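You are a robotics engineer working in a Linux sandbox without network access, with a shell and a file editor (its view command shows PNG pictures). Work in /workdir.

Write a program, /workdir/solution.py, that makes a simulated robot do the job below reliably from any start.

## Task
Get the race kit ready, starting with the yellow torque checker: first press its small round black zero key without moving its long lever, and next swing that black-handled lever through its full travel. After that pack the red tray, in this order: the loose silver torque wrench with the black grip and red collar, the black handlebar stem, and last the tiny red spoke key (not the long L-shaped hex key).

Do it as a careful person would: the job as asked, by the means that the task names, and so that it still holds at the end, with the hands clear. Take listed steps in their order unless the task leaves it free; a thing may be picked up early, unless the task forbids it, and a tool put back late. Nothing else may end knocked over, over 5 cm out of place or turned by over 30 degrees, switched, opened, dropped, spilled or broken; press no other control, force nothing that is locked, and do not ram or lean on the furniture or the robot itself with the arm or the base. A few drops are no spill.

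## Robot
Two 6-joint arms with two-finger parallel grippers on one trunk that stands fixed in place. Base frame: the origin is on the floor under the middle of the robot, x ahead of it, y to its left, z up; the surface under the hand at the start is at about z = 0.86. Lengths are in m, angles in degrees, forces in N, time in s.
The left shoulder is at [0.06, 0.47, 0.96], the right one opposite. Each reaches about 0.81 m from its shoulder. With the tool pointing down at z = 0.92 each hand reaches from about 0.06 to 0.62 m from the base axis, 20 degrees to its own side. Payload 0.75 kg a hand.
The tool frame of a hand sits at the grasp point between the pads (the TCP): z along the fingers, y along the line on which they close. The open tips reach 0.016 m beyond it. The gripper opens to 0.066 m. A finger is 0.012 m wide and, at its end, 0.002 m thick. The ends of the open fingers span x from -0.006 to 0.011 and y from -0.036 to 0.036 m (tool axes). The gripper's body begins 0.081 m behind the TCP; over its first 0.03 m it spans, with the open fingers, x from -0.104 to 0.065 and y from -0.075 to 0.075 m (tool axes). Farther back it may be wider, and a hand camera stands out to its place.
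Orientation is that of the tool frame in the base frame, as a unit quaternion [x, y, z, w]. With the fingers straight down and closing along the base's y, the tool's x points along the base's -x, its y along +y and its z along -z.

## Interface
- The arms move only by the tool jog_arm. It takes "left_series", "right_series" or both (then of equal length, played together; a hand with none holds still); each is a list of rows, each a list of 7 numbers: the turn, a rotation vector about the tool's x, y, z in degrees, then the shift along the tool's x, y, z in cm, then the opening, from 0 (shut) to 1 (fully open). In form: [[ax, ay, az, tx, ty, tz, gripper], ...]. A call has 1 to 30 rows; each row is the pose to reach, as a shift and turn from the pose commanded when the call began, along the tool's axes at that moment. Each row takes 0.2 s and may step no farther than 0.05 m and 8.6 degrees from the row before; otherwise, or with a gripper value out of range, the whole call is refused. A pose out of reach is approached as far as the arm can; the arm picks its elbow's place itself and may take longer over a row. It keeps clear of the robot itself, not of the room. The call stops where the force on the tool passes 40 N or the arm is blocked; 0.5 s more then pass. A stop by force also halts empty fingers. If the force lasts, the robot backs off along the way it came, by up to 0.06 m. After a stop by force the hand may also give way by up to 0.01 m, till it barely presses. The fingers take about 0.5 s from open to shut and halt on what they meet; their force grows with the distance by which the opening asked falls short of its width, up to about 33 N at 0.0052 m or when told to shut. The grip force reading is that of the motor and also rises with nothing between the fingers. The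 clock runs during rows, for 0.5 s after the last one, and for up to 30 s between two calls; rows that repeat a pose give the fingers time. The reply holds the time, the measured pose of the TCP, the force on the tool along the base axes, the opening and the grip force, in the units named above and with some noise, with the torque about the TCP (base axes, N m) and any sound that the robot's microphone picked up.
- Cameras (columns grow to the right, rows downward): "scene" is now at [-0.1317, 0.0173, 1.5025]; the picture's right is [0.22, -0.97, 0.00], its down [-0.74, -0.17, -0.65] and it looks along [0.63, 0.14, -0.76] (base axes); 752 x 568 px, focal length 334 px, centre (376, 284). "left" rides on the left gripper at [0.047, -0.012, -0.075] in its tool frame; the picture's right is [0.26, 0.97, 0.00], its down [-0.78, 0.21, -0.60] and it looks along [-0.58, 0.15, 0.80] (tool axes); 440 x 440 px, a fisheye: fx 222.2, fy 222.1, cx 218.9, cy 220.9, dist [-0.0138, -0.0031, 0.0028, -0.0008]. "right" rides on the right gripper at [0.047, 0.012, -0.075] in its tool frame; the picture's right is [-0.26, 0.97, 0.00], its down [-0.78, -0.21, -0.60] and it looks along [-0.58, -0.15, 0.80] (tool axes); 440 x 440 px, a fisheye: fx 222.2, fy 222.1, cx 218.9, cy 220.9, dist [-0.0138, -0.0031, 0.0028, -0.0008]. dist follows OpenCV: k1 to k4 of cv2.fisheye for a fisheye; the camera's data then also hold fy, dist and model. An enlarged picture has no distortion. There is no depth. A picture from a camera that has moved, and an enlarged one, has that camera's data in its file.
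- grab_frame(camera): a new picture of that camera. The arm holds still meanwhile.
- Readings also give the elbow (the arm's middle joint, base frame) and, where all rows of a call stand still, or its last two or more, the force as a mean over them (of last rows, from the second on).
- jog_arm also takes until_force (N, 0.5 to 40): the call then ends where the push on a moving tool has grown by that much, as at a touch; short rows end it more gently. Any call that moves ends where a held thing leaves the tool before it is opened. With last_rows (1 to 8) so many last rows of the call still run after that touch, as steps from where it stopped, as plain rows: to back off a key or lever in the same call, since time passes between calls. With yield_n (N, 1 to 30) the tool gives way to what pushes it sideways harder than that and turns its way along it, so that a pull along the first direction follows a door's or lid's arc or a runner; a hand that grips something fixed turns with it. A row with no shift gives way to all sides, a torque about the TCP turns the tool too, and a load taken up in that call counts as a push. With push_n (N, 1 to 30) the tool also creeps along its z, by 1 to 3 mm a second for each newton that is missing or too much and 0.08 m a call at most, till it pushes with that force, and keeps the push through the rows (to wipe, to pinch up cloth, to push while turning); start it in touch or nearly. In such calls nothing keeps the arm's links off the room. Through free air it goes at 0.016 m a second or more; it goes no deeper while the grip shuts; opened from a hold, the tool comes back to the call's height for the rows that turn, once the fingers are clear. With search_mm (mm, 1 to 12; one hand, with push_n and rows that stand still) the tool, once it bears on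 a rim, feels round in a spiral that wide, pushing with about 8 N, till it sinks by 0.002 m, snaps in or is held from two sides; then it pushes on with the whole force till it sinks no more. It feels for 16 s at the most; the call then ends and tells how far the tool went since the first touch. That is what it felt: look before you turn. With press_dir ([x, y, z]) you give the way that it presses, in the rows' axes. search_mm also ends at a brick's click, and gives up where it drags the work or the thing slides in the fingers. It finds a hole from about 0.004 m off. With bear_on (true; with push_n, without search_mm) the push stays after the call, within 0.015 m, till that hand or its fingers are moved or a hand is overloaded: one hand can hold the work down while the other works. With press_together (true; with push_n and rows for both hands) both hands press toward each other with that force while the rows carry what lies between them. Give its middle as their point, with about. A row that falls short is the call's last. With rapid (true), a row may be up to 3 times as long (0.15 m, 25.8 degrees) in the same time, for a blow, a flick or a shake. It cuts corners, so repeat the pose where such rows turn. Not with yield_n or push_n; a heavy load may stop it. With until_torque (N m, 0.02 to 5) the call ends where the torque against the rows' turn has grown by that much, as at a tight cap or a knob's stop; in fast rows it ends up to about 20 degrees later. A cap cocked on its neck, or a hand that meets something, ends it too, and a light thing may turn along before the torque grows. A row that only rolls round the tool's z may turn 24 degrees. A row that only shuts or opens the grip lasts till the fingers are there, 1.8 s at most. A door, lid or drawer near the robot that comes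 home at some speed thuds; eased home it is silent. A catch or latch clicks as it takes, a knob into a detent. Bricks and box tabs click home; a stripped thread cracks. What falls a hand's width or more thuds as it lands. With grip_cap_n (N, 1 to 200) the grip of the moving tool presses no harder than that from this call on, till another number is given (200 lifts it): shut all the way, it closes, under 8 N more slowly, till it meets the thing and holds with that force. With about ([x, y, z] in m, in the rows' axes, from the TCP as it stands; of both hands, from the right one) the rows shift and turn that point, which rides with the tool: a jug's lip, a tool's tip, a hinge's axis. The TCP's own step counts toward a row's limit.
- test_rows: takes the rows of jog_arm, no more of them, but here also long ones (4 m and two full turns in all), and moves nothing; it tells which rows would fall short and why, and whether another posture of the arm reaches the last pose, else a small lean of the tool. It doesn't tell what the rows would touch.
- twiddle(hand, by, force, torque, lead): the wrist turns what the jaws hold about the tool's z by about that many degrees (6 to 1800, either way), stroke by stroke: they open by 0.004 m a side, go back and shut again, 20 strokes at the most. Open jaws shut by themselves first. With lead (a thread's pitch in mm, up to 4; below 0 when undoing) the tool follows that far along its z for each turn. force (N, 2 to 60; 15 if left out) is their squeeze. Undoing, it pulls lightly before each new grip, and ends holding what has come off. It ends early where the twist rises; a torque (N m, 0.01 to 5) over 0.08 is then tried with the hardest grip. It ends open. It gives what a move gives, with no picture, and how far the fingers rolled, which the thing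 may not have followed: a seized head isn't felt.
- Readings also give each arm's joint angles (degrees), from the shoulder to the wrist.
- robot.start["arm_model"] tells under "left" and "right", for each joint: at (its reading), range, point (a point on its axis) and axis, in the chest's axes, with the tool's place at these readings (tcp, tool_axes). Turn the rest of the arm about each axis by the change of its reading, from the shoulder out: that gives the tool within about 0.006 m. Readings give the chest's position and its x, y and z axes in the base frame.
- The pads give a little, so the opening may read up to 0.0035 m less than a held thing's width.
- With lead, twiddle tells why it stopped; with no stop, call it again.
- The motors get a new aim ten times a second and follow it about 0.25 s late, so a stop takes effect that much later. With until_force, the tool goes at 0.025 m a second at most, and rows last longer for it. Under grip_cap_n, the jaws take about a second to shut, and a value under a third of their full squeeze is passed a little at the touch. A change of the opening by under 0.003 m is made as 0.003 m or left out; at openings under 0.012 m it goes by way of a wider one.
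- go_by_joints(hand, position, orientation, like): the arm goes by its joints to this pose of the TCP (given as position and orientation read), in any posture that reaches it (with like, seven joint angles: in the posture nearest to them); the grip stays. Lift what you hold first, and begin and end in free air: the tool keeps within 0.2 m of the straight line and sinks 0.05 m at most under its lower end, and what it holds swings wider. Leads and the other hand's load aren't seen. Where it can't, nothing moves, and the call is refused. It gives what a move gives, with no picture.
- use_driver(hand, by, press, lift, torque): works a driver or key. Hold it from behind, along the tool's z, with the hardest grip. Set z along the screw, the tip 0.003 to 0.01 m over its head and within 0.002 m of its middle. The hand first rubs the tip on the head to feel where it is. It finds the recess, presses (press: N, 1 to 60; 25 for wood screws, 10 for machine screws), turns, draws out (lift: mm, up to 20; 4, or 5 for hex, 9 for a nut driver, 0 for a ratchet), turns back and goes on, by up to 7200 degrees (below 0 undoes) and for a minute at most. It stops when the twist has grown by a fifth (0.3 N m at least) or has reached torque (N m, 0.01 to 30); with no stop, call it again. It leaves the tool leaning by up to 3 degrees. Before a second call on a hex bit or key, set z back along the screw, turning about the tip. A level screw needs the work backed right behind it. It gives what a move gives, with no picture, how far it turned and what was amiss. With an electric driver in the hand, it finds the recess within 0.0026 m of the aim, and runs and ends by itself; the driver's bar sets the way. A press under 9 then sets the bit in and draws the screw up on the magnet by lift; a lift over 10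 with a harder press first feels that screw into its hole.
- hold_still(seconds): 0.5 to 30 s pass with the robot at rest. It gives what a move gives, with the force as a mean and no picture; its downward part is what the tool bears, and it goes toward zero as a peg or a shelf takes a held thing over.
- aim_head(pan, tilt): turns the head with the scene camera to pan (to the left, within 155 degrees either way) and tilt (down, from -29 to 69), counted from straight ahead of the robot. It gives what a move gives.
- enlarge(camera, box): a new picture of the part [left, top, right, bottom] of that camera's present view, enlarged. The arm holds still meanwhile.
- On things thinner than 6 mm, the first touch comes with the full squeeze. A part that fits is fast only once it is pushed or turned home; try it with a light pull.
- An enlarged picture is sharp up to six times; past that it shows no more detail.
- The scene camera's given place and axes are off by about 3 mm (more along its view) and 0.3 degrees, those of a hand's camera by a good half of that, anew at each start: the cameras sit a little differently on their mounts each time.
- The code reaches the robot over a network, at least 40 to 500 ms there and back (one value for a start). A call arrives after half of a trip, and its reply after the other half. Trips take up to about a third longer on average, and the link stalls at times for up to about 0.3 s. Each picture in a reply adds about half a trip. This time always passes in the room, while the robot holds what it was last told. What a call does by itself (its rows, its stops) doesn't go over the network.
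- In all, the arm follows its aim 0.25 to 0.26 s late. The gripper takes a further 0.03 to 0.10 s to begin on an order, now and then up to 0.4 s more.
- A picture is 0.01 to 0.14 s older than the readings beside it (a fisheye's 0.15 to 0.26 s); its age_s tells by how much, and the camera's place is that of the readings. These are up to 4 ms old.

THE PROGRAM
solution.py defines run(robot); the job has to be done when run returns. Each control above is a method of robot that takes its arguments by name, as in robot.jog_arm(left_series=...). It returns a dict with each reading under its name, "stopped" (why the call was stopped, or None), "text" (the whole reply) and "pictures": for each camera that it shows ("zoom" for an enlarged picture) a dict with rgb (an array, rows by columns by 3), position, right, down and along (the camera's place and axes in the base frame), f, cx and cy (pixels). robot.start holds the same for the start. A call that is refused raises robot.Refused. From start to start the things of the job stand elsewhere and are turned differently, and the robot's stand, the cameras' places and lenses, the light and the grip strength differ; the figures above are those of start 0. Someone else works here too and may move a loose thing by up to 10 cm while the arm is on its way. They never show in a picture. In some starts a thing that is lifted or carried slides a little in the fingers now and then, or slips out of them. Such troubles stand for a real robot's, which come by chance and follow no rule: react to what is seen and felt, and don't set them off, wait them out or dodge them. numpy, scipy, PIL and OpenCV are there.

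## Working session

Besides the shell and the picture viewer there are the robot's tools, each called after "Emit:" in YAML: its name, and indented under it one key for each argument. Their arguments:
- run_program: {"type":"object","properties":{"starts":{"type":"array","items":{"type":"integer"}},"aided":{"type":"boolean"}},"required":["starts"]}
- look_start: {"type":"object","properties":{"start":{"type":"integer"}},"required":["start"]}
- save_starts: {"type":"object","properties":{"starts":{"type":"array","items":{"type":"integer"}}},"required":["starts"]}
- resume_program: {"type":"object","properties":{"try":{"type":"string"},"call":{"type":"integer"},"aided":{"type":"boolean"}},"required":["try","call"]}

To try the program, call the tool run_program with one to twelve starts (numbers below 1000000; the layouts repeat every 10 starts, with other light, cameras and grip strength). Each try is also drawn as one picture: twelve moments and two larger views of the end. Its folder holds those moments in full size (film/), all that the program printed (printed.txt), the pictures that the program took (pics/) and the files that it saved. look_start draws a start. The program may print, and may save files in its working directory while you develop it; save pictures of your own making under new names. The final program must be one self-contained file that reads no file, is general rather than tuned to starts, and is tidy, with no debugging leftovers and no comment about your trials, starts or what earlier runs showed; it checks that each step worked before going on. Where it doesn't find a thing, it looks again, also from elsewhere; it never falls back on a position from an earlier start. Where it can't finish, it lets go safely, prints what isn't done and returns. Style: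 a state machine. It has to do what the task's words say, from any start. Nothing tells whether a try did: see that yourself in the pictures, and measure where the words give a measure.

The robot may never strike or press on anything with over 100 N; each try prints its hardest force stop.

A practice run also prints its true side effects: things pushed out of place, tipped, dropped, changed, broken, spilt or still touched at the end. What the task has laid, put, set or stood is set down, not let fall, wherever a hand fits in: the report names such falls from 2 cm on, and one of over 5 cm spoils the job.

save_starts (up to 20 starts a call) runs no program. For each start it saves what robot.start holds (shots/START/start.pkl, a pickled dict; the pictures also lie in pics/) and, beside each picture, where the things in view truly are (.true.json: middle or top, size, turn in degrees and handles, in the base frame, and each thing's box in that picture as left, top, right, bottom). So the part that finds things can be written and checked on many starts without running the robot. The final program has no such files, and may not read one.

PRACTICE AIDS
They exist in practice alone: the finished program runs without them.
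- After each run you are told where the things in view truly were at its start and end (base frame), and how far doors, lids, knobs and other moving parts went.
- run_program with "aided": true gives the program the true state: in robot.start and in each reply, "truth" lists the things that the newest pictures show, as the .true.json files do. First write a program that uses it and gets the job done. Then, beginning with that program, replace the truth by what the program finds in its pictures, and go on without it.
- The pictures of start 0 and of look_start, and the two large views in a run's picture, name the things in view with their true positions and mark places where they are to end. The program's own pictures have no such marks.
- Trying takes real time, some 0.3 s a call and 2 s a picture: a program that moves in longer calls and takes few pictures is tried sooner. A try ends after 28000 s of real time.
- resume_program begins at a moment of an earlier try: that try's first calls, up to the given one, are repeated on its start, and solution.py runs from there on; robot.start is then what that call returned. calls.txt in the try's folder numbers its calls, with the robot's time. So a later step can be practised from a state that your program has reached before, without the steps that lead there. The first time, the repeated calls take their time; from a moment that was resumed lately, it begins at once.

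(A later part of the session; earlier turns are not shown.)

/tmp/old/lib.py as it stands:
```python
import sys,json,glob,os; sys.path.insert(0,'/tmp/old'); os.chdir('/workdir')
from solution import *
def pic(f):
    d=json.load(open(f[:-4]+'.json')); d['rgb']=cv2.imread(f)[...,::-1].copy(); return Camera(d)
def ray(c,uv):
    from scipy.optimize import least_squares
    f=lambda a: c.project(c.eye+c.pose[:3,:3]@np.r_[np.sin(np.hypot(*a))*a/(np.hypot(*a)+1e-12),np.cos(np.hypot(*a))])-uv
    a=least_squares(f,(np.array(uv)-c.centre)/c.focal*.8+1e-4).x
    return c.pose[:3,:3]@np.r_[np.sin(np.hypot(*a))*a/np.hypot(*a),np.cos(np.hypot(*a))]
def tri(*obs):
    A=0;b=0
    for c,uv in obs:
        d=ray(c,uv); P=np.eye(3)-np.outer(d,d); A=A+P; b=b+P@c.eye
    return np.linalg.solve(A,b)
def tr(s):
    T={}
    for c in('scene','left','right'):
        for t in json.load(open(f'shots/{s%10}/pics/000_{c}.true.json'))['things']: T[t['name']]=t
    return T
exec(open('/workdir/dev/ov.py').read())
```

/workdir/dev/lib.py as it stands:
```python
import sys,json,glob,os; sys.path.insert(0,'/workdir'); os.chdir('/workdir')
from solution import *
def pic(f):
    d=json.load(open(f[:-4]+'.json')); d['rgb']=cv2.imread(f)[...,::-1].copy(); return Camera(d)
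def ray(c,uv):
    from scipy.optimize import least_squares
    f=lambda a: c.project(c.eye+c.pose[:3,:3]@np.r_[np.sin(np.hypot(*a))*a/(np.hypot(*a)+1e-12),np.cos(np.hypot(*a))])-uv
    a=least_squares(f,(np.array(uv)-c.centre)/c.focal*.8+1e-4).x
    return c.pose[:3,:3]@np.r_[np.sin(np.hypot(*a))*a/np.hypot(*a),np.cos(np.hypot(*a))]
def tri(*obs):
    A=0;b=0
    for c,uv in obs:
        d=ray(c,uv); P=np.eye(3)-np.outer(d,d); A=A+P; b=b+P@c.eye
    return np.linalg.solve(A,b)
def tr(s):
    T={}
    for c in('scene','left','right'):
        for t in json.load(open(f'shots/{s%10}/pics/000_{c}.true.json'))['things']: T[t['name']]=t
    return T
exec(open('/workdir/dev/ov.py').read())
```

Emit:
run_program:
  starts: [130,131,132,133,134,135,136,137,138,139]
  aided: false

```text
start 130: the program ran to its end; ended at 560 s after 349 calls; force stops 0; side effects: none; picture: runs/024_start130/film.png
truly, at the start (base frame, m): torque checker zero key middle [0.48, -0.078, 0.925], slid to -0.0 (shut 0.0, open 0.004); torque checker lever middle [0.535, -0.168, 0.945], turned to 0.0 degrees (shut 0.0, open 30.0); torque wrench middle [0.384, -0.199, 0.875], turned 151.0 degrees; race tray top [0.36, 0.2, 0.864], turned 0.0 degrees; stem middle [0.561, 0.118, 0.88], turned 102.0 degrees; spoke key middle [0.394, -0.062, 0.867], turned -134.0 degrees; red race tray middle [0.36, 0.2, 0.885], turned 0.0 degrees; microfibre cloth middle [0.308, -0.043, 0.861], its own corners [[0.235, 0.036, 0.861], [0.231, -0.111, 0.863], [0.378, -0.119, 0.861], [0.382, 0.028, 0.863]], 100% lying open
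truly, at the end (base frame, m): torque checker zero key middle [0.48, -0.078, 0.925], slid to -0.0 (shut 0.0, open 0.004); torque checker lever middle [0.535, -0.168, 0.945], turned to 0.0 degrees (shut 0.0, open 30.0); torque wrench middle [0.361, 0.247, 0.88], turned 178.0 degrees; race tray top [0.36, 0.2, 0.864], turned 0.0 degrees; stem middle [0.393, 0.185, 0.885], turned 1.0 degrees; spoke key middle [0.283, 0.167, 0.871], turned -91.0 degrees; red race tray middle [0.36, 0.2, 0.885], turned 0.0 degrees; clamped wheel middle [0.5, -0.76, 1.27], turned to 0.0 degrees (shut 0.0, open 360.0); brake pad middle [0.55, 0.46, 0.862], turned -90.0 degrees; hex key middle [0.571, 0.315, 0.869], turned -80.0 degrees
truly, parts that move: torque checker zero key slides from 0 (shut) to 4 (open) mm: -0 at the start, -0 to 4 on the way, -0 at the end; torque checker lever turns from 0 (shut) to 30 (open) degrees: 0 at the start, 0 to 30 on the way, 0 at the end; clamped wheel turns from 0 (shut) to 360 (open) degrees: 0 at the start, 0 to 0 on the way, 0 at the end; chains drawer slides from 0 (shut) to 470 (open) mm: 0 at the start, 0 to 0 on the way, 0 at the end; spokes drawer slides from 0 (shut) to 470 (open) mm: 0 at the start, 0 to 0 on the way, 0 at the end; cassettes drawer slides from 0 (shut) to 470 (open) mm: 0 at the start, 0 to 0 on the way, 0 at the end; thickness gauge plunger slides from 0 (shut) to 45 (open) mm: -0 at the start, -0 to -0 on the way, -0 at the end
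carry: the torque wrench is not in the fingers
grasp: the spoke key is not in the fingers
The race kit is ready.

start 131: the program ran to its end; ended at 502 s after 291 calls; force stops 0; side effects: none; picture: runs/024_start131/film.png
truly, at the start (base frame, m): torque checker zero key middle [0.48, -0.078, 0.925], slid to -0.0 (shut 0.0, open 0.004); torque checker lever middle [0.535, -0.168, 0.945], turned to 0.0 degrees (shut 0.0, open 30.0); torque wrench middle [0.327, -0.153, 0.876], turned 102.0 degrees; race tray top [0.36, 0.2, 0.864], turned 0.0 degrees; stem middle [0.535, 0.059, 0.88], turned 0.0 degrees; spoke key middle [0.405, -0.187, 0.866], turned 45.0 degrees; microfibre cloth middle [0.308, -0.043, 0.861], its own corners [[0.235, 0.036, 0.861], [0.231, -0.111, 0.863], [0.378, -0.119, 0.861], [0.382, 0.028, 0.863]], 100% lying open; red race tray middle [0.36, 0.2, 0.885], turned 0.0 degrees
truly, at the end (base frame, m): torque checker zero key middle [0.48, -0.078, 0.925], slid to -0.0 (shut 0.0, open 0.004); torque checker lever middle [0.535, -0.168, 0.945], turned to 0.1 degrees (shut 0.0, open 30.0); torque wrench middle [0.359, 0.249, 0.88], turned -2.0 degrees; race tray top [0.359, 0.201, 0.864], turned 1.0 degrees; stem middle [0.39, 0.183, 0.885], turned 1.0 degrees; spoke key middle [0.28, 0.167, 0.871], turned 31.0 degrees; red race tray middle [0.359, 0.201, 0.885], turned 1.0 degrees; clamped wheel middle [0.5, -0.76, 1.27], turned to 0.0 degrees (shut 0.0, open 360.0); brake pad middle [0.55, 0.46, 0.862], turned -90.0 degrees; hex key middle [0.571, 0.315, 0.869], turned -80.0 degrees
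truly, parts that move: torque checker zero key slides from 0 (shut) to 4 (open) mm: -0 at the start, -0 to 4 on the way, -0 at the end; torque checker lever turns from 0 (shut) to 30 (open) degrees: 0 at the start, 0 to 30 on the way, 0.1 at the end; clamped wheel turns from 0 (shut) to 360 (open) degrees: 0 at the start, 0 to 0 on the way, 0 at the end; chains drawer slides from 0 (shut) to 470 (open) mm: 0 at the start, 0 to 0 on the way, 0 at the end; spokes drawer slides from 0 (shut) to 470 (open) mm: 0 at the start, 0 to 0 on the way, 0 at the end; bar ends drawer slides from 0 (shut) to 470 (open) mm: 0 at the start, 0 to 0 on the way, 0 at the end; cassettes drawer slides from 0 (shut) to 470 (open) mm: 0 at the start, 0 to 0 on the way, 0 at the end; thickness gauge plunger slides from 0 (shut) to 45 (open) mm: -0 at the start, -0 to -0 on the way, -0 at the end
The race kit is ready.

start 132: the program ran to its end; ended at 605 s after 441 calls; force stops 0; side effects: none; picture: runs/024_start132/film.png
truly, at the start (base frame, m): torque checker zero key middle [0.53, -0.078, 0.925], slid to -0.0 (shut 0.0, open 0.004); torque checker lever middle [0.585, -0.168, 0.945], turned to 0.0 degrees (shut 0.0, open 30.0); torque wrench middle [0.332, -0.183, 0.876], turned -83.0 degrees; race tray top [0.41, 0.2, 0.864], turned 0.0 degrees; stem middle [0.585, 0.059, 0.88], turned 0.0 degrees; spoke key middle [0.518, -0.169, 0.866], turned -57.0 degrees; microfibre cloth middle [0.358, -0.043, 0.861], its own corners [[0.285, 0.036, 0.861], [0.281, -0.111, 0.863], [0.428, -0.119, 0.861], [0.432, 0.028, 0.863]], 100% lying open; red race tray middle [0.41, 0.2, 0.885], turned 0.0 degrees; brake pad middle [0.6, 0.46, 0.862], turned -90.0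 degrees; hex key middle [0.621, 0.315, 0.869], turned -80.0 degrees
truly, at the end (base frame, m): torque checker zero key middle [0.53, -0.078, 0.925], slid to -0.0 (shut 0.0, open 0.004); torque checker lever middle [0.585, -0.168, 0.945], turned to 0.0 degrees (shut 0.0, open 30.0); torque wrench middle [0.411, 0.246, 0.88], turned 3.0 degrees; race tray top [0.411, 0.201, 0.864], turned 0.0 degrees; stem middle [0.461, 0.185, 0.885], turned 0.0 degrees; spoke key middle [0.35, 0.167, 0.871], turned 62.0 degrees; red race tray middle [0.411, 0.201, 0.885], turned 0.0 degrees
truly, parts that move: torque checker zero key slides from 0 (shut) to 4 (open) mm: -0 at the start, -0 to 4 on the way, -0 at the end; torque checker lever turns from 0 (shut) to 30 (open) degrees: 0 at the start, 0 to 30 on the way, 0 at the end; clamped wheel turns from 0 (shut) to 360 (open) degrees: 0 at the start, 0 to 0 on the way, 0 at the end; chains drawer slides from 0 (shut) to 470 (open) mm: 0 at the start, 0 to 0 on the way, 0 at the end; spokes drawer slides from 0 (shut) to 470 (open) mm: 0 at the start, 0 to 0 on the way, 0 at the end; bar ends drawer slides from 0 (shut) to 470 (open) mm: 0 at the start, 0 to 0 on the way, 0 at the end; cassettes drawer slides from 0 (shut) to 470 (open) mm: 0 at the start, 0 to 0 on the way, 0 at the end; thickness gauge plunger slides from 0 (shut) to 45 (open) mm: -0 at the start, -0 to -0 on the way, -0 at the end
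grasp: the torque wrench is not in the fingers
grasp: the stem is not in the fingers
grasp: the spoke key is not in the fingers
grasp: the spoke key is not where it was
The race kit is ready.

start 133: the program ran to its end; ended at 571 s after 334 calls; force stops 0; side effects: none; picture: runs/024_start133/film.png
truly, at the start (base frame, m): torque checker zero key middle [0.48, -0.078, 0.925], slid to -0.0 (shut 0.0, open 0.004); torque checker lever middle [0.535, -0.168, 0.945], turned to 0.0 degrees (shut 0.0, open 30.0); torque wrench middle [0.284, -0.177, 0.876], turned 108.0 degrees; race tray top [0.36, 0.2, 0.864], turned 0.0 degrees; stem middle [0.535, 0.059, 0.88], turned 0.0 degrees; spoke key middle [0.472, -0.147, 0.866], turned -94.0 degrees; red race tray middle [0.36, 0.2, 0.885], turned 0.0 degrees; microfibre cloth middle [0.308, -0.043, 0.861], its own corners [[0.235, 0.036, 0.861], [0.231, -0.111, 0.864], [0.378, -0.119, 0.861], [0.382, 0.028, 0.863]], 100% lying open
truly, at the end (base frame, m): torque checker zero key middle [0.48, -0.078, 0.925], slid to -0.0 (shut 0.0, open 0.004); torque checker lever middle [0.535, -0.168, 0.945], turned to 0.1 degrees (shut 0.0, open 30.0); torque wrench middle [0.363, 0.246, 0.88], turned 177.0 degrees; race tray top [0.361, 0.199, 0.864], turned 0.0 degrees; stem middle [0.409, 0.182, 0.885], turned 0.0 degrees; spoke key middle [0.282, 0.134, 0.871], turned -75.0 degrees; red race tray middle [0.361, 0.199, 0.885], turned 0.0 degrees; brake pad middle [0.55, 0.46, 0.862], turned -90.0 degrees; clamped wheel middle [0.5, -0.76, 1.27], turned to 0.0 degrees (shut 0.0, open 360.0); hex key middle [0.571, 0.315, 0.869], turned -80.0 degrees
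truly, parts that move: torque checker zero key slides from 0 (shut) to 4 (open) mm: -0 at the start, -0 to 4 on the way, -0 at the end; torque checker lever turns from 0 (shut) to 30 (open) degrees: 0 at the start, 0 to 30 on the way, 0.1 at the end; clamped wheel turns from 0 (shut) to 360 (open) degrees: 0 at the start, 0 to 0 on the way, 0 at the end; chains drawer slides from 0 (shut) to 470 (open) mm: 0 at the start, 0 to 0 on the way, 0 at the end; spokes drawer slides from 0 (shut) to 470 (open) mm: 0 at the start, 0 to 0 on the way, 0 at the end; scale tare key slides from 0 (shut) to 4 (open) mm: -0 at the start, -0 to -0 on the way, -0 at the end; bar ends drawer slides from 0 (shut) to 470 (open) mm: 0 at the start, 0 to 0 on the way, 0 at the end; cassettes drawer slides from 0 (shut) to 470 (open) mm: 0 at the start, 0 to 0 on the way, 0 at the end
The race kit is ready.

start 134: the program ran to its end; ended at 429 s after 296 calls; force stops 0; side effects: none; picture: runs/024_start134/film.png
truly, at the start (base frame, m): torque checker zero key middle [0.48, -0.078, 0.925], slid to -0.0 (shut 0.0, open 0.004); torque checker lever middle [0.535, -0.168, 0.945], turned to 0.0 degrees (shut 0.0, open 30.0); torque wrench middle [0.3, -0.241, 0.876], turned 90.0 degrees; race tray top [0.36, 0.2, 0.864], turned 0.0 degrees; stem middle [0.535, 0.059, 0.88], turned 0.0 degrees; spoke key middle [0.4, -0.1, 0.867], turned 0.0 degrees; red race tray middle [0.36, 0.2, 0.885], turned 0.0 degrees; microfibre cloth middle [0.308, -0.043, 0.861], its own corners [[0.235, 0.036, 0.861], [0.231, -0.111, 0.863], [0.378, -0.119, 0.861], [0.382, 0.028, 0.863]], 100% lying open
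truly, at the end (base frame, m): torque checker zero key middle [0.48, -0.078, 0.925], slid to -0.0 (shut 0.0, open 0.004); torque checker lever middle [0.535, -0.168, 0.945], turned to 0.0 degrees (shut 0.0, open 30.0); torque wrench middle [0.363, 0.244, 0.88], turned -179.0 degrees; race tray top [0.36, 0.2, 0.864], turned 0.0 degrees; stem middle [0.409, 0.183, 0.885], turned 0.0 degrees; spoke key middle [0.283, 0.168, 0.871], turned 90.0 degrees; clamped wheel middle [0.5, -0.76, 1.27], turned to 0.0 degrees (shut 0.0, open 360.0); red race tray middle [0.36, 0.2, 0.885], turned 0.0 degrees; brake pad middle [0.55, 0.46, 0.862], turned -90.0 degrees; hex key middle [0.571, 0.315, 0.869], turned -80.0 degrees
truly, parts that move: torque checker zero key slides from 0 (shut) to 4 (open) mm: -0 at the start, -0 to 4 on the way, -0 at the end; torque checker lever turns from 0 (shut) to 30 (open) degrees: 0 at the start, 0 to 30 on the way, 0 at the end; clamped wheel turns from 0 (shut) to 360 (open) degrees: 0 at the start, 0 to 0 on the way, 0 at the end; chains drawer slides from 0 (shut) to 470 (open) mm: 0 at the start, 0 to 0 on the way, 0 at the end; spokes drawer slides from 0 (shut) to 470 (open) mm: 0 at the start, 0 to 0 on the way, 0 at the end; axles drawer slides from 0 (shut) to 470 (open) mm: 0 at the start, 0 to 0 on the way, 0 at the end; scale tare key slides from 0 (shut) to 4 (open) mm: -0 at the start, -0 to -0 on the way, -0 at the end; bar ends drawer slides from 0 (shut) to 470 (open) mm: 0 at the start, 0 to 0 on the way, 0 at the end
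The race kit is ready.

start 135: the program ran to its end; ended at 414 s after 289 calls; force stops 0; side effects: none; picture: runs/024_start135/film.png
truly, at the start (base frame, m): torque checker zero key middle [0.48, -0.078, 0.925], slid to -0.0 (shut 0.0, open 0.004); torque checker lever middle [0.535, -0.168, 0.945], turned to 0.0 degrees (shut 0.0, open 30.0); torque wrench middle [0.368, -0.279, 0.875], turned -160.0 degrees; race tray top [0.328, 0.208, 0.864], turned 91.0 degrees; stem middle [0.535, 0.059, 0.88], turned 0.0 degrees; spoke key middle [0.373, -0.127, 0.867], turned 168.0 degrees; microfibre cloth middle [0.308, -0.043, 0.861], its own corners [[0.235, 0.036, 0.861], [0.231, -0.111, 0.863], [0.378, -0.119, 0.861], [0.382, 0.028, 0.863]], 100% lying open; brake pad middle [0.55, 0.46, 0.862], turned -90.0 degrees; red race tray middle [0.328, 0.208, 0.885], turned 91.0 degrees; hex key middle [0.571, 0.315, 0.869], turned -80.0 degrees; brake pad middle [0.6, 0.51, 0.862], turned -60.0 degrees
truly, at the end (base frame, m): torque checker zero key middle [0.48, -0.078, 0.925], slid to -0.0 (shut 0.0, open 0.004); torque checker lever middle [0.535, -0.168, 0.945], turned to 0.1 degrees (shut 0.0, open 30.0); torque wrench middle [0.378, 0.214, 0.88], turned -86.0 degrees; race tray top [0.328, 0.212, 0.864], turned 91.0 degrees; stem middle [0.296, 0.26, 0.885], turned -59.0 degrees; spoke key middle [0.298, 0.148, 0.871], turned -178.0 degrees; red race tray middle [0.328, 0.212, 0.885], turned 91.0 degrees; clamped wheel middle [0.5, -0.76, 1.27], turned to 0.0 degrees (shut 0.0, open 360.0); brake pad middle [0.55, 0.46, 0.862], turned -90.0 degrees; hex key middle [0.571, 0.315, 0.869], turned -80.0 degrees
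truly, parts that move: torque checker zero key slides from 0 (shut) to 4 (open) mm: -0 at the start, -0 to 4 on the way, -0 at the end; torque checker lever turns from 0 (shut) to 30 (open) degrees: 0 at the start, 0 to 30 on the way, 0.1 at the end; clamped wheel turns from 0 (shut) to 360 (open) degrees: 0 at the start, 0 to 0 on the way, 0 at the end; chains drawer slides from 0 (shut) to 470 (open) mm: 0 at the start, 0 to 0 on the way, 0 at the end; spokes drawer slides from 0 (shut) to 470 (open) mm: 0 at the start, 0 to 0 on the way, 0 at the end; bar ends drawer slides from 0 (shut) to 470 (open) mm: 0 at the start, 0 to 0 on the way, 0 at the end; scale tare key slides from 0 (shut) to 4 (open) mm: -0 at the start, -0 to -0 on the way, -0 at the end; mounts drawer slides from 0 (shut) to 470 (open) mm: 0 at the start, 0 to 0 on the way, 0 at the end
The race kit is ready.

start 136: the program ran to its end; ended at 467 s after 301 calls; force stops 0; side effects: none; picture: runs/024_start136/film.png
truly, at the start (base frame, m): torque checker zero key middle [0.48, -0.078, 0.925], slid to -0.0 (shut 0.0, open 0.004); torque checker lever middle [0.535, -0.168, 0.945], turned to 0.0 degrees (shut 0.0, open 30.0); torque wrench middle [0.375, -0.178, 0.875], turned -173.0 degrees; race tray top [0.36, 0.2, 0.864], turned 0.0 degrees; stem middle [0.535, 0.059, 0.88], turned 0.0 degrees; spoke key middle [0.397, 0.005, 0.867], turned -125.0 degrees; microfibre cloth middle [0.308, -0.043, 0.861], its own corners [[0.235, 0.036, 0.861], [0.231, -0.111, 0.863], [0.378, -0.119, 0.861], [0.382, 0.028, 0.863]], 100% lying open; brake pad middle [0.55, 0.46, 0.862], turned -90.0 degrees; red race tray middle [0.36, 0.2, 0.885], turned 0.0 degrees; hex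 key middle [0.571, 0.315, 0.869], turned -80.0 degrees; brake pad middle [0.6, 0.51, 0.862], turned -60.0 degrees
truly, at the end (base frame, m): torque checker zero key middle [0.48, -0.078, 0.925], slid to -0.0 (shut 0.0, open 0.004); torque checker lever middle [0.535, -0.168, 0.945], turned to 0.1 degrees (shut 0.0, open 30.0); torque wrench middle [0.361, 0.25, 0.88], turned 177.0 degrees; race tray top [0.362, 0.2, 0.864], turned 0.0 degrees; stem middle [0.412, 0.18, 0.885], turned -1.0 degrees; spoke key middle [0.304, 0.167, 0.871], turned -118.0 degrees; red race tray middle [0.362, 0.2, 0.885], turned 0.0 degrees; clamped wheel middle [0.5, -0.76, 1.27], turned to 0.0 degrees (shut 0.0, open 360.0); brake pad middle [0.55, 0.46, 0.862], turned -90.0 degrees; hex key middle [0.571, 0.315, 0.869], turned -80.0 degrees
truly, parts that move: torque checker zero key slides from 0 (shut) to 4 (open) mm: -0 at the start, -0 to 4 on the way, -0 at the end; torque checker lever turns from 0 (shut) to 30 (open) degrees: 0 at the start, 0 to 30 on the way, 0.1 at the end; clamped wheel turns from 0 (shut) to 360 (open) degrees: 0 at the start, 0 to 0 on the way, 0 at the end; chains drawer slides from 0 (shut) to 470 (open) mm: 0 at the start, 0 to 0 on the way, 0 at the end; spokes drawer slides from 0 (shut) to 470 (open) mm: 0 at the start, 0 to 0 on the way, 0 at the end; scale tare key slides from 0 (shut) to 4 (open) mm: -0 at the start, -0 to -0 on the way, -0 at the end; thickness gauge plunger slides from 0 (shut) to 45 (open) mm: -0 at the start, -0 to -0 on the way, -0 at the end; bar ends drawer slides from 0 (shut) to 470 (open) mm: 0 at the start, 0 to 0 on the way, 0 at the end
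The race kit is ready.

start 137: the program ran to its end; ended at 504 s after 352 calls; force stops 0; side effects: none; picture: runs/024_start137/film.png
truly, at the start (base frame, m): torque checker zero key middle [0.48, -0.078, 0.925], slid to -0.0 (shut 0.0, open 0.004); torque checker lever middle [0.535, -0.168, 0.945], turned to 0.0 degrees (shut 0.0, open 30.0); torque wrench middle [0.39, -0.259, 0.875], turned -176.0 degrees; race tray top [0.36, 0.2, 0.864], turned 0.0 degrees; stem middle [0.535, 0.059, 0.88], turned 0.0 degrees; spoke key middle [0.412, -0.194, 0.866], turned 28.0 degrees; microfibre cloth middle [0.308, -0.043, 0.861], its own corners [[0.235, 0.036, 0.861], [0.231, -0.111, 0.863], [0.378, -0.119, 0.861], [0.382, 0.028, 0.863]], 100% lying open; red race tray middle [0.36, 0.2, 0.885], turned 0.0 degrees
truly, at the end (base frame, m): torque checker zero key middle [0.48, -0.078, 0.925], slid to -0.0 (shut 0.0, open 0.004); torque checker lever middle [0.535, -0.168, 0.945], turned to 0.0 degrees (shut 0.0, open 30.0); torque wrench middle [0.366, 0.246, 0.88], turned 178.0 degrees; race tray top [0.362, 0.199, 0.864], turned 0.0 degrees; stem middle [0.41, 0.183, 0.885], turned -15.0 degrees; spoke key middle [0.282, 0.171, 0.871], turned 90.0 degrees; clamped wheel middle [0.5, -0.76, 1.27], turned to 0.0 degrees (shut 0.0, open 360.0); red race tray middle [0.362, 0.199, 0.885], turned 0.0 degrees; brake pad middle [0.55, 0.46, 0.862], turned -90.0 degrees; hex key middle [0.571, 0.315, 0.869], turned -80.0 degrees
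truly, parts that move: torque checker zero key slides from 0 (shut) to 4 (open) mm: -0 at the start, -0 to 4 on the way, -0 at the end; torque checker lever turns from 0 (shut) to 30 (open) degrees: 0 at the start, 0 to 30 on the way, 0 at the end; clamped wheel turns from 0 (shut) to 360 (open) degrees: 0 at the start, 0 to 0 on the way, 0 at the end; chains drawer slides from 0 (shut) to 470 (open) mm: 0 at the start, 0 to 0 on the way, 0 at the end; spokes drawer slides from 0 (shut) to 470 (open) mm: 0 at the start, 0 to 0 on the way, 0 at the end; axles drawer slides from 0 (shut) to 470 (open) mm: 0 at the start, 0 to 0 on the way, 0 at the end; scale tare key slides from 0 (shut) to 4 (open) mm: -0 at the start, -0 to -0 on the way, -0 at the end; bar ends drawer slides from 0 (shut) to 470 (open) mm: 0 at the start, 0 to 0 on the way, 0 at the end
grasp: there is more than the stem in the fingers
grasp: there is more than the stem in the fingers
The race kit is ready.

start 138: the program ran to its end; ended at 529 s after 304 calls; force stops 3, the hardest at 40 N; side effects: none; picture: runs/024_start138/film.png
truly, at the start (base frame, m): torque checker zero key middle [0.53, -0.128, 0.925], slid to -0.0 (shut 0.0, open 0.004); torque checker lever middle [0.585, -0.218, 0.945], turned to 0.0 degrees (shut 0.0, open 30.0); torque wrench middle [0.342, -0.248, 0.876], turned 100.0 degrees; race tray top [0.382, 0.146, 0.864], turned 92.0 degrees; stem middle [0.595, 0.059, 0.88], turned 120.0 degrees; spoke key middle [0.532, -0.229, 0.866], turned -40.0 degrees; microfibre cloth middle [0.358, -0.093, 0.861], its own corners [[0.285, -0.014, 0.861], [0.281, -0.161, 0.864], [0.428, -0.169, 0.861], [0.432, -0.022, 0.863]], 100% lying open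; brake pad middle [0.6, 0.41, 0.862], turned -90.0 degrees; red race tray middle [0.382, 0.146, 0.885], turned 92.0 degrees
truly, at the end (base frame, m): torque checker zero key middle [0.53, -0.128, 0.925], slid to -0.0 (shut 0.0, open 0.004); torque checker lever middle [0.585, -0.218, 0.945], turned to 0.0 degrees (shut 0.0, open 30.0); torque wrench middle [0.341, 0.142, 0.88], turned 89.0 degrees; race tray top [0.382, 0.146, 0.864], turned 92.0 degrees; stem middle [0.43, 0.16, 0.885], turned 106.0 degrees; spoke key middle [0.4, 0.068, 0.871], turned 92.0 degrees
truly, parts that move: torque checker zero key slides from 0 (shut) to 4 (open) mm: -0 at the start, -0 to 4 on the way, -0 at the end; torque checker lever turns from 0 (shut) to 30 (open) degrees: 0 at the start, 0 to 30 on the way, 0 at the end; chains drawer slides from 0 (shut) to 470 (open) mm: 0 at the start, 0 to 0 on the way, 0 at the end; spokes drawer slides from 0 (shut) to 470 (open) mm: 0 at the start, 0 to 0 on the way, 0 at the end; bar ends drawer slides from 0 (shut) to 470 (open) mm: 0 at the start, 0 to 0 on the way, 0 at the end; cassettes drawer slides from 0 (shut) to 470 (open) mm: 0 at the start, 0 to 0 on the way, 0 at the end; thickness gauge plunger slides from 0 (shut) to 45 (open) mm: -0 at the start, -0 to -0 on the way, -0 at the end; chainrings drawer slides from 0 (shut) to 470 (open) mm: 0 at the start, 0 to 0 on the way, 0 at the end
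grasp: the spoke key is not where it was
shove: no hand can get at the spoke key where it lies
shove: no hand can get at the spoke key where it lies
shove: no hand can get at the spoke key where it lies
shove: no hand can get at the spoke key where it lies
grasp: the spoke key is not in the fingers
The race kit is ready.

start 139: the program ran to its end; ended at 489 s after 332 calls; force stops 0; side effects: none; picture: runs/024_start139/film.png
truly, at the start (base frame, m): torque checker zero key middle [0.48, -0.078, 0.925], slid to -0.0 (shut 0.0, open 0.004); torque checker lever middle [0.535, -0.168, 0.945], turned to 0.0 degrees (shut 0.0, open 30.0); torque wrench middle [0.375, -0.237, 0.876], turned 105.0 degrees; race tray top [0.347, 0.241, 0.864], turned 4.0 degrees; stem middle [0.526, 0.077, 0.88], turned 176.0 degrees; spoke key middle [0.453, -0.142, 0.866], turned -95.0 degrees; microfibre cloth middle [0.308, -0.043, 0.861], its own corners [[0.235, 0.036, 0.861], [0.231, -0.111, 0.863], [0.378, -0.119, 0.861], [0.382, 0.028, 0.863]], 100% lying open; red race tray middle [0.347, 0.241, 0.885], turned 4.0 degrees; brake pad middle [0.55, 0.46, 0.862], turned -90.0 degrees; hex key middle [0.571, 0.315, 0.869], turned -80.0 degrees; brake pad middle [0.6, 0.51, 0.862], turned -60.0 degrees
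truly, at the end (base frame, m): torque checker zero key middle [0.48, -0.078, 0.925], slid to -0.0 (shut 0.0, open 0.004); torque checker lever middle [0.535, -0.168, 0.945], turned to 0.1 degrees (shut 0.0, open 30.0); torque wrench middle [0.35, 0.289, 0.88], turned -179.0 degrees; race tray top [0.348, 0.242, 0.864], turned 4.0 degrees; stem middle [0.4, 0.23, 0.885], turned -177.0 degrees; spoke key middle [0.27, 0.223, 0.871], turned -100.0 degrees; red race tray middle [0.348, 0.242, 0.885], turned 4.0 degrees; brake pad middle [0.55, 0.46, 0.862], turned -90.0 degrees; clamped wheel middle [0.5, -0.76, 1.27], turned to 0.0 degrees (shut 0.0, open 360.0); hex key middle [0.571, 0.315, 0.869], turned -80.0 degrees
truly, parts that move: torque checker zero key slides from 0 (shut) to 4 (open) mm: -0 at the start, -0 to 4 on the way, -0 at the end; torque checker lever turns from 0 (shut) to 30 (open) degrees: 0 at the start, 0 to 30 on the way, 0.1 at the end; clamped wheel turns from 0 (shut) to 360 (open) degrees: 0 at the start, 0 to 0 on the way, 0 at the end; chains drawer slides from 0 (shut) to 470 (open) mm: 0 at the start, 0 to 0 on the way, 0 at the end; spokes drawer slides from 0 (shut) to 470 (open) mm: 0 at the start, 0 to 0 on the way, 0 at the end; bar ends drawer slides from 0 (shut) to 470 (open) mm: 0 at the start, 0 to 0 on the way, 0 at the end; scale tare key slides from 0 (shut) to 4 (open) mm: -0 at the start, -0 to -0 on the way, -0 at the end; mounts drawer slides from 0 (shut) to 470 (open) mm: 0 at the start, 0 to 0 on the way, 0 at the end
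The race kit is ready.
```

```bash
cd /workdir && md5sum solution.py dev/final_ctx9.py && cd dev && python3 end.py 024 && ls ../runs/024_start130 && cat end.py | head -30
```

```text
40da0cd82af8de65e7daa29f4f7ba7b5  solution.py
40da0cd82af8de65e7daa29f4f7ba7b5  dev/final_ctx9.py
calls.txt
film
film.png
pics
printed.txt
solution.py
# last head-camera survey of each run: tray and cloth from above
from lib import *
ims=[]
for run in sorted(sum((glob.glob('runs/'+a+'*') for a in sys.argv[1:]),[])):
    fs=sorted(glob.glob(run+'/pics/*zoom.png'),key=lambda f:int(os.path.basename(f).split('_')[0]))[-3:]
    x,y=np.mgrid[.66:.18:-.0018,.40:-.32:-.0018]; P=np.stack([x,y,0*x+.865],-1); im=np.zeros(x.shape+(3,),np.uint8)
    for f in fs[::-1]:
        c=pic(f); a,m=c.sample([c.rgb,np.ones(c.rgb.shape[:2],np.float32)],P); im[m>.99]=a[m>.99][...,::-1]
    cv2.putText(im,run[5:].replace('_start',':'),(2,14),0,.5,(0,255,0),1); ims.append(im)
while len(ims)%4: ims.append(0*ims[0])
cv2.imwrite('view/m.png',np.vstack([np.hstack(ims[i:i+4]) for i in range(0,len(ims),4)]))
```

View /workdir/view/m.png

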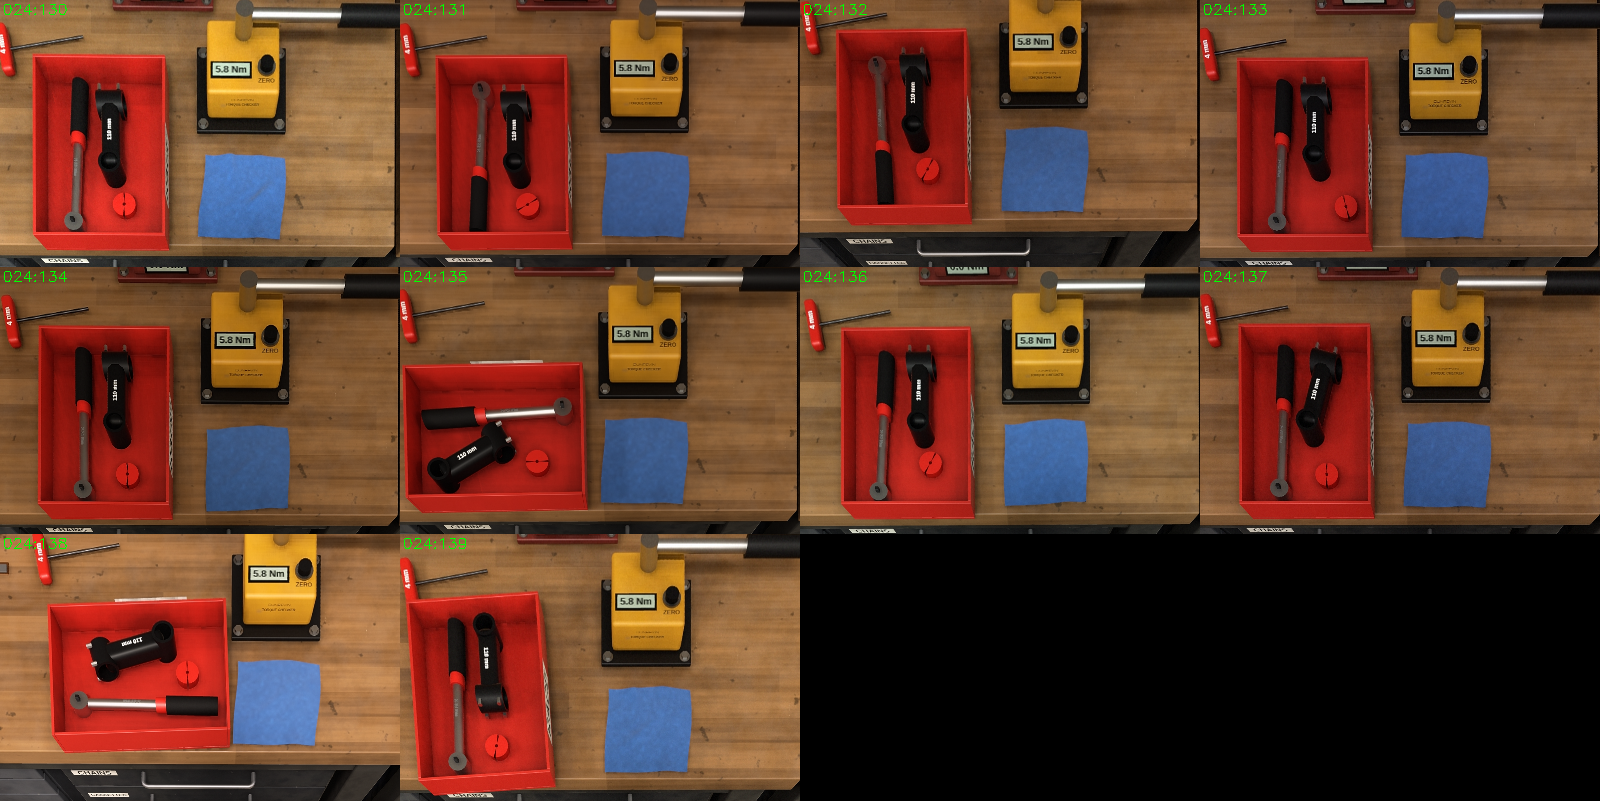

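```bash
cd /workdir/runs && head -c 1500 024_start130/calls.txt; echo; for s in 130 132 137 138; do echo "== $s"; cat 024_start$s/printed.txt; grep -niE "thud|left the|stop|heard|fell|slip" 024_start$s/calls.txt | cut -c1-220 | head -14; ls 024_start$s/pics | grep png | tr '\n' ' '; echo; done
```

```text
1 1.2 s aim_head
2 1.5 s grab_frame
3 5.3 s jog_arm
4 9.6 s jog_arm
5 9.9 s enlarge
6 10.3 s enlarge
7 10.7 s enlarge
8 17.4 s jog_arm
9 18.6 s hold_still
10 18.9 s grab_frame
11 24.5 s jog_arm
12 25.8 s hold_still
13 26.1 s grab_frame
14 30.4 s jog_arm
15 31.6 s hold_still
16 31.9 s grab_frame
17 38.8 s jog_arm
18 40.0 s hold_still
19 40.3 s grab_frame
20 41.6 s jog_arm
21 42.6 s jog_arm
22 43.6 s jog_arm
23 44.6 s jog_arm
24 45.6 s jog_arm
25 46.5 s jog_arm
26 47.5 s jog_arm
27 48.5 s jog_arm
28 49.4 s jog_arm
29 50.4 s jog_arm
30 51.3 s jog_arm
31 52.6 s hold_still
32 52.9 s grab_frame
33 55.3 s jog_arm
34 58.8 s jog_arm
35 62.2 s jog_arm
36 63.4 s hold_still
37 63.7 s grab_frame
38 69.1 s jog_arm
39 70.3 s hold_still
40 70.6 s grab_frame
41 75.2 s jog_arm
42 76.4 s hold_still
43 76.6 s grab_frame
44 83.7 s jog_arm
45 84.9 s hold_still
46 85.2 s grab_frame
47 86.6 s jog_arm
48 87.5 s jog_arm
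49 88.5 s jog_arm
50 89.5 s jog_arm
51 90.5 s jog_arm
52 91.4 s jog_arm
53 92.4 s jog_arm
54 93.3 s jog_arm
55 94.3 s jog_arm
56 95.2 s jog_arm
57 96.5 s hold_still
58 96.8 s grab_frame
59 99.3 s jog_arm
60 102.9 s jog_arm
61 104.8 s jog_arm
62 110.6 s jog_arm
63 111.9 s hold_still
64 112.2 s grab_frame
65 114.7 s jog_arm
66 115.9 s jog_arm
67 117.1 s jog_arm
68 118.1 s jog_arm
69 119.0 s jog_arm
70 120.0 s jog_arm
71 120.9 s jog_arm
72 121.9 s jog_arm
73 122.9 s jog_arm
74 124.6 s jog_arm
75 129.4 s jog_arm
76 131.4 s jog_arm
77 132.6 s hold_still
78 132.8 s grab_frame
79 135.2 s jog_
== 130
carry: the torque wrench is not in the fingers
grasp: the spoke key is not in the fingers
The race kit is ready.
000_left.png 000_right.png 000_scene.png 002_scene.png 006_zoom.png 007_zoom.png 008_zoom.png 012_right.png 016_right.png 020_right.png 024_right.png 039_right.png 045_left.png 049_left.png 053_left.png 057_left.png 071_left.png 079_right.png 096_right.png 112_zoom.png 115_zoom.png 117_zoom.png 119_zoom.png 121_zoom.png 123_zoom.png 126_zoom.png 141_zoom.png 142_zoom.png 143_zoom.png 148_right.png 155_right.png 165_right.png 166_zoom.png 173_zoom.png 174_zoom.png 175_zoom.png 180_right.png 187_right.png 197_right.png 198_zoom.png 201_right.png 202_zoom.png 219_zoom.png 220_zoom.png 221_zoom.png 225_left.png 233_left.png 242_left.png 243_zoom.png 247_left.png 248_zoom.png 265_zoom.png 266_zoom.png 267_zoom.png 272_left.png 279_left.png 291_left.png 292_zoom.png 295_left.png 296_zoom.png 314_zoom.png 315_zoom.png 316_zoom.png 321_left.png 327_left.png 342_zoom.png 343_zoom.png 344_zoom.png 350_left.png 357_left.png 367_left.png 368_zoom.png 372_left.png 373_zoom.png 389_zoom.png 391_zoom.png 392_zoom.png 
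== 132
grasp: the torque wrench is not in the fingers
grasp: the stem is not in the fingers
grasp: the spoke key is not in the fingers
grasp: the spoke key is not where it was
The race kit is ready.
000_left.png 000_right.png 000_scene.png 002_scene.png 006_zoom.png 007_zoom.png 008_zoom.png 012_right.png 016_right.png 020_right.png 024_right.png 035_right.png 042_left.png 046_left.png 050_left.png 054_left.png 069_left.png 077_right.png 095_right.png 111_zoom.png 114_zoom.png 116_zoom.png 118_zoom.png 120_zoom.png 122_zoom.png 125_zoom.png 127_zoom.png 142_zoom.png 143_zoom.png 144_zoom.png 149_right.png 156_right.png 166_right.png 167_zoom.png 170_right.png 171_zoom.png 190_zoom.png 191_zoom.png 192_zoom.png 197_left.png 205_left.png 218_zoom.png 219_zoom.png 220_zoom.png 225_left.png 232_left.png 242_left.png 243_zoom.png 246_left.png 247_zoom.png 264_zoom.png 265_zoom.png 266_zoom.png 272_left.png 279_left.png 294_zoom.png 295_zoom.png 296_zoom.png 300_left.png 308_left.png 318_left.png 319_zoom.png 322_left.png 323_zoom.png 327_left.png 328_zoom.png 331_left.png 332_zoom.png 351_zoom.png 352_zoom.png 353_zoom.png 358_right.png 365_right.png 378_zoom.png 379_zoom.png 380_zoom.png 384_right.png 391_right.png 397_zoom.png 398_zoom.png 399_zoom.png 403_right.png 410_right.png 420_right.png 421_zoom.png 424_right.png 425_zoom.png 443_zoom.png 444_zoom.png 445_zoom.png 449_left.png 457_left.png 466_left.png 467_zoom.png 470_left.png 471_zoom.png 487_zoom.png 488_zoom.png 489_zoom.png 
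== 137
grasp: there is more than the stem in the fingers
grasp: there is more than the stem in the fingers
The race kit is ready.
000_left.png 000_right.png 000_scene.png 002_scene.png 006_zoom.png 007_zoom.png 008_zoom.png 012_right.png 016_right.png 020_right.png 024_right.png 040_right.png 046_left.png 050_left.png 054_left.png 058_left.png 073_left.png 081_right.png 096_right.png 113_zoom.png 115_zoom.png 117_zoom.png 119_zoom.png 121_zoom.png 124_zoom.png 126_zoom.png 141_zoom.png 142_zoom.png 143_zoom.png 150_right.png 156_right.png 166_right.png 167_zoom.png 171_right.png 172_zoom.png 191_zoom.png 192_zoom.png 193_zoom.png 198_left.png 206_left.png 216_left.png 217_zoom.png 221_left.png 222_zoom.png 239_zoom.png 240_zoom.png 241_zoom.png 247_left.png 254_left.png 268_zoom.png 269_zoom.png 270_zoom.png 275_left.png 282_left.png 294_zoom.png 295_zoom.png 296_zoom.png 302_left.png 308_left.png 319_left.png 320_zoom.png 323_left.png 324_zoom.png 344_zoom.png 345_zoom.png 346_zoom.png 351_right.png 357_right.png 366_right.png 367_zoom.png 371_right.png 372_zoom.png 391_zoom.png 392_zoom.png 394_zoom.png 
== 138
grasp: the spoke key is not where it was
shove: no hand can get at the spoke key where it lies
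shove: no hand can get at the spoke key where it lies
shove: no hand can get at the spoke key where it lies
shove: no hand can get at the spoke key where it lies
grasp: the spoke key is not in the fingers
The race kit is ready.
000_left.png 000_right.png 000_scene.png 002_scene.png 006_zoom.png 007_zoom.png 008_zoom.png 012_right.png 016_right.png 020_right.png 024_right.png 037_right.png 044_left.png 048_left.png 052_left.png 056_left.png 070_left.png 079_right.png 097_right.png 114_zoom.png 116_zoom.png 118_zoom.png 121_zoom.png 123_zoom.png 125_zoom.png 127_zoom.png 142_zoom.png 143_zoom.png 144_zoom.png 149_right.png 155_right.png 166_right.png 167_zoom.png 171_right.png 172_zoom.png 185_zoom.png 186_zoom.png 187_zoom.png 192_left.png 200_left.png 211_left.png 212_zoom.png 216_left.png 217_zoom.png 235_zoom.png 236_zoom.png 237_zoom.png 242_right.png 248_right.png 255_zoom.png 256_zoom.png 257_zoom.png 258_zoom.png 260_zoom.png 261_zoom.png 262_zoom.png 263_zoom.png 264_zoom.png 265_zoom.png 267_zoom.png 268_zoom.png 269_zoom.png 270_zoom.png 271_zoom.png 276_right.png 283_right.png 297_zoom.png 298_zoom.png 299_zoom.png 304_right.png 310_right.png 320_right.png 321_zoom.png 325_right.png 326_zoom.png 346_zoom.png 347_zoom.png 348_zoom.png 
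```

```bash
cd /workdir && cat > dev/mont.py <<'E'
import sys,cv2,numpy as np,glob
ims=[]
for a in sys.argv[1:]:
    run,ns=a.split(':')
    for n in ns.split(','):
        f=glob.glob(f'/workdir/runs/024_start{run}/pics/{n}_*.png')[0]
        im=cv2.imread(f); s=400/max(im.shape[:2]); im=cv2.resize(im,None,fx=s,fy=s,interpolation=cv2.INTER_AREA)
        o=np.zeros((400,400,3),np.uint8); o[:im.shape[0],:im.shape[1]]=im
        cv2.putText(o,f'{run}:{n}',(2,14),0,.5,(0,255,0),1); ims.append(o)
while len(ims)%4: ims.append(0*ims[0])
cv2.imwrite('/workdir/view/m2.png',np.vstack([np.hstack(ims[i:i+4]) for i in range(0,len(ims),4)]))
E
python3 dev/mont.py 138:236,242,248,256,269,276,283,298,304,310,320,325; sed -n '218,262p' runs/024_start138/calls.txt | tr '\n' ';'
```

```text
218 364.0 s enlarge;219 364.5 s enlarge;220 364.9 s enlarge;221 375.0 s enlarge;222 375.7 s enlarge;223 376.1 s enlarge;224 386.3 s enlarge;225 386.8 s enlarge;226 387.2 s enlarge;227 398.0 s enlarge;228 398.5 s enlarge;229 399.0 s enlarge;230 408.5 s enlarge;231 409.0 s enlarge;232 409.5 s enlarge;233 416.8 s jog_arm;234 422.0 s jog_arm;235 423.3 s hold_still;236 423.7 s grab_frame;237 425.3 s jog_arm;238 426.6 s jog_arm;239 427.8 s jog_arm;240 429.1 s jog_arm;241 430.3 s jog_arm;242 431.6 s hold_still;243 431.9 s grab_frame;244 433.5 s jog_arm;245 434.7 s jog_arm;246 435.9 s jog_arm;247 437.0 s jog_arm;248 438.0 s jog_arm;249 440.0 s jog_arm;250 443.3 s jog_arm;251 444.4 s jog_arm;252 446.2 s jog_arm;253 448.4 s jog_arm;254 453.2 s jog_arm;255 454.3 s jog_arm;256 454.6 s enlarge;257 455.1 s enlarge;258 455.5 s enlarge;259 464.7 s jog_arm;260 469.4 s jog_arm;261 470.8 s hold_still;262 471.1 s grab_frame;
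```

View /workdir/view/m2.png

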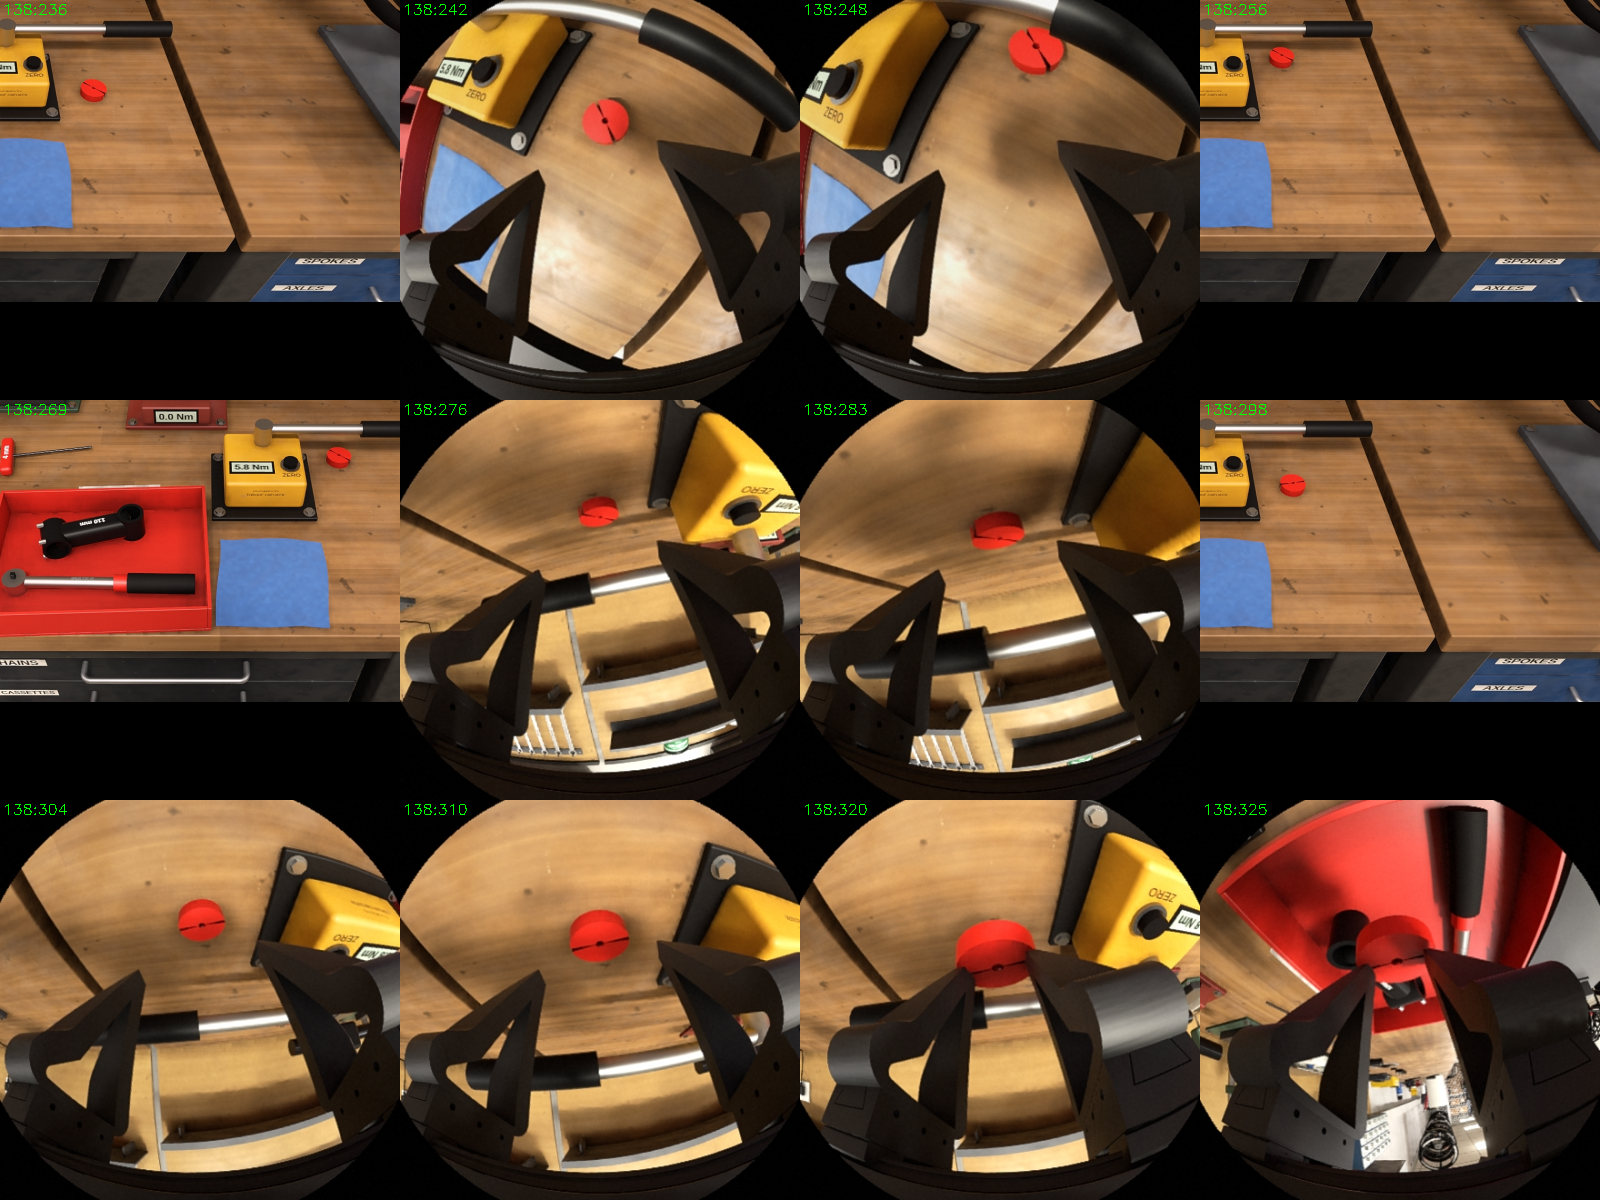

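```bash
cd /workdir && python3 dev/mont.py 130:142,165,166,174,315,327,342,343 137:239,254,268,282,294,308,319,323 && cp view/m2.png view/m3.png && python3 dev/mont.py 132:190,205,218,264,279,294,352,365,379,391,398,420
```

```text
(no output)
```

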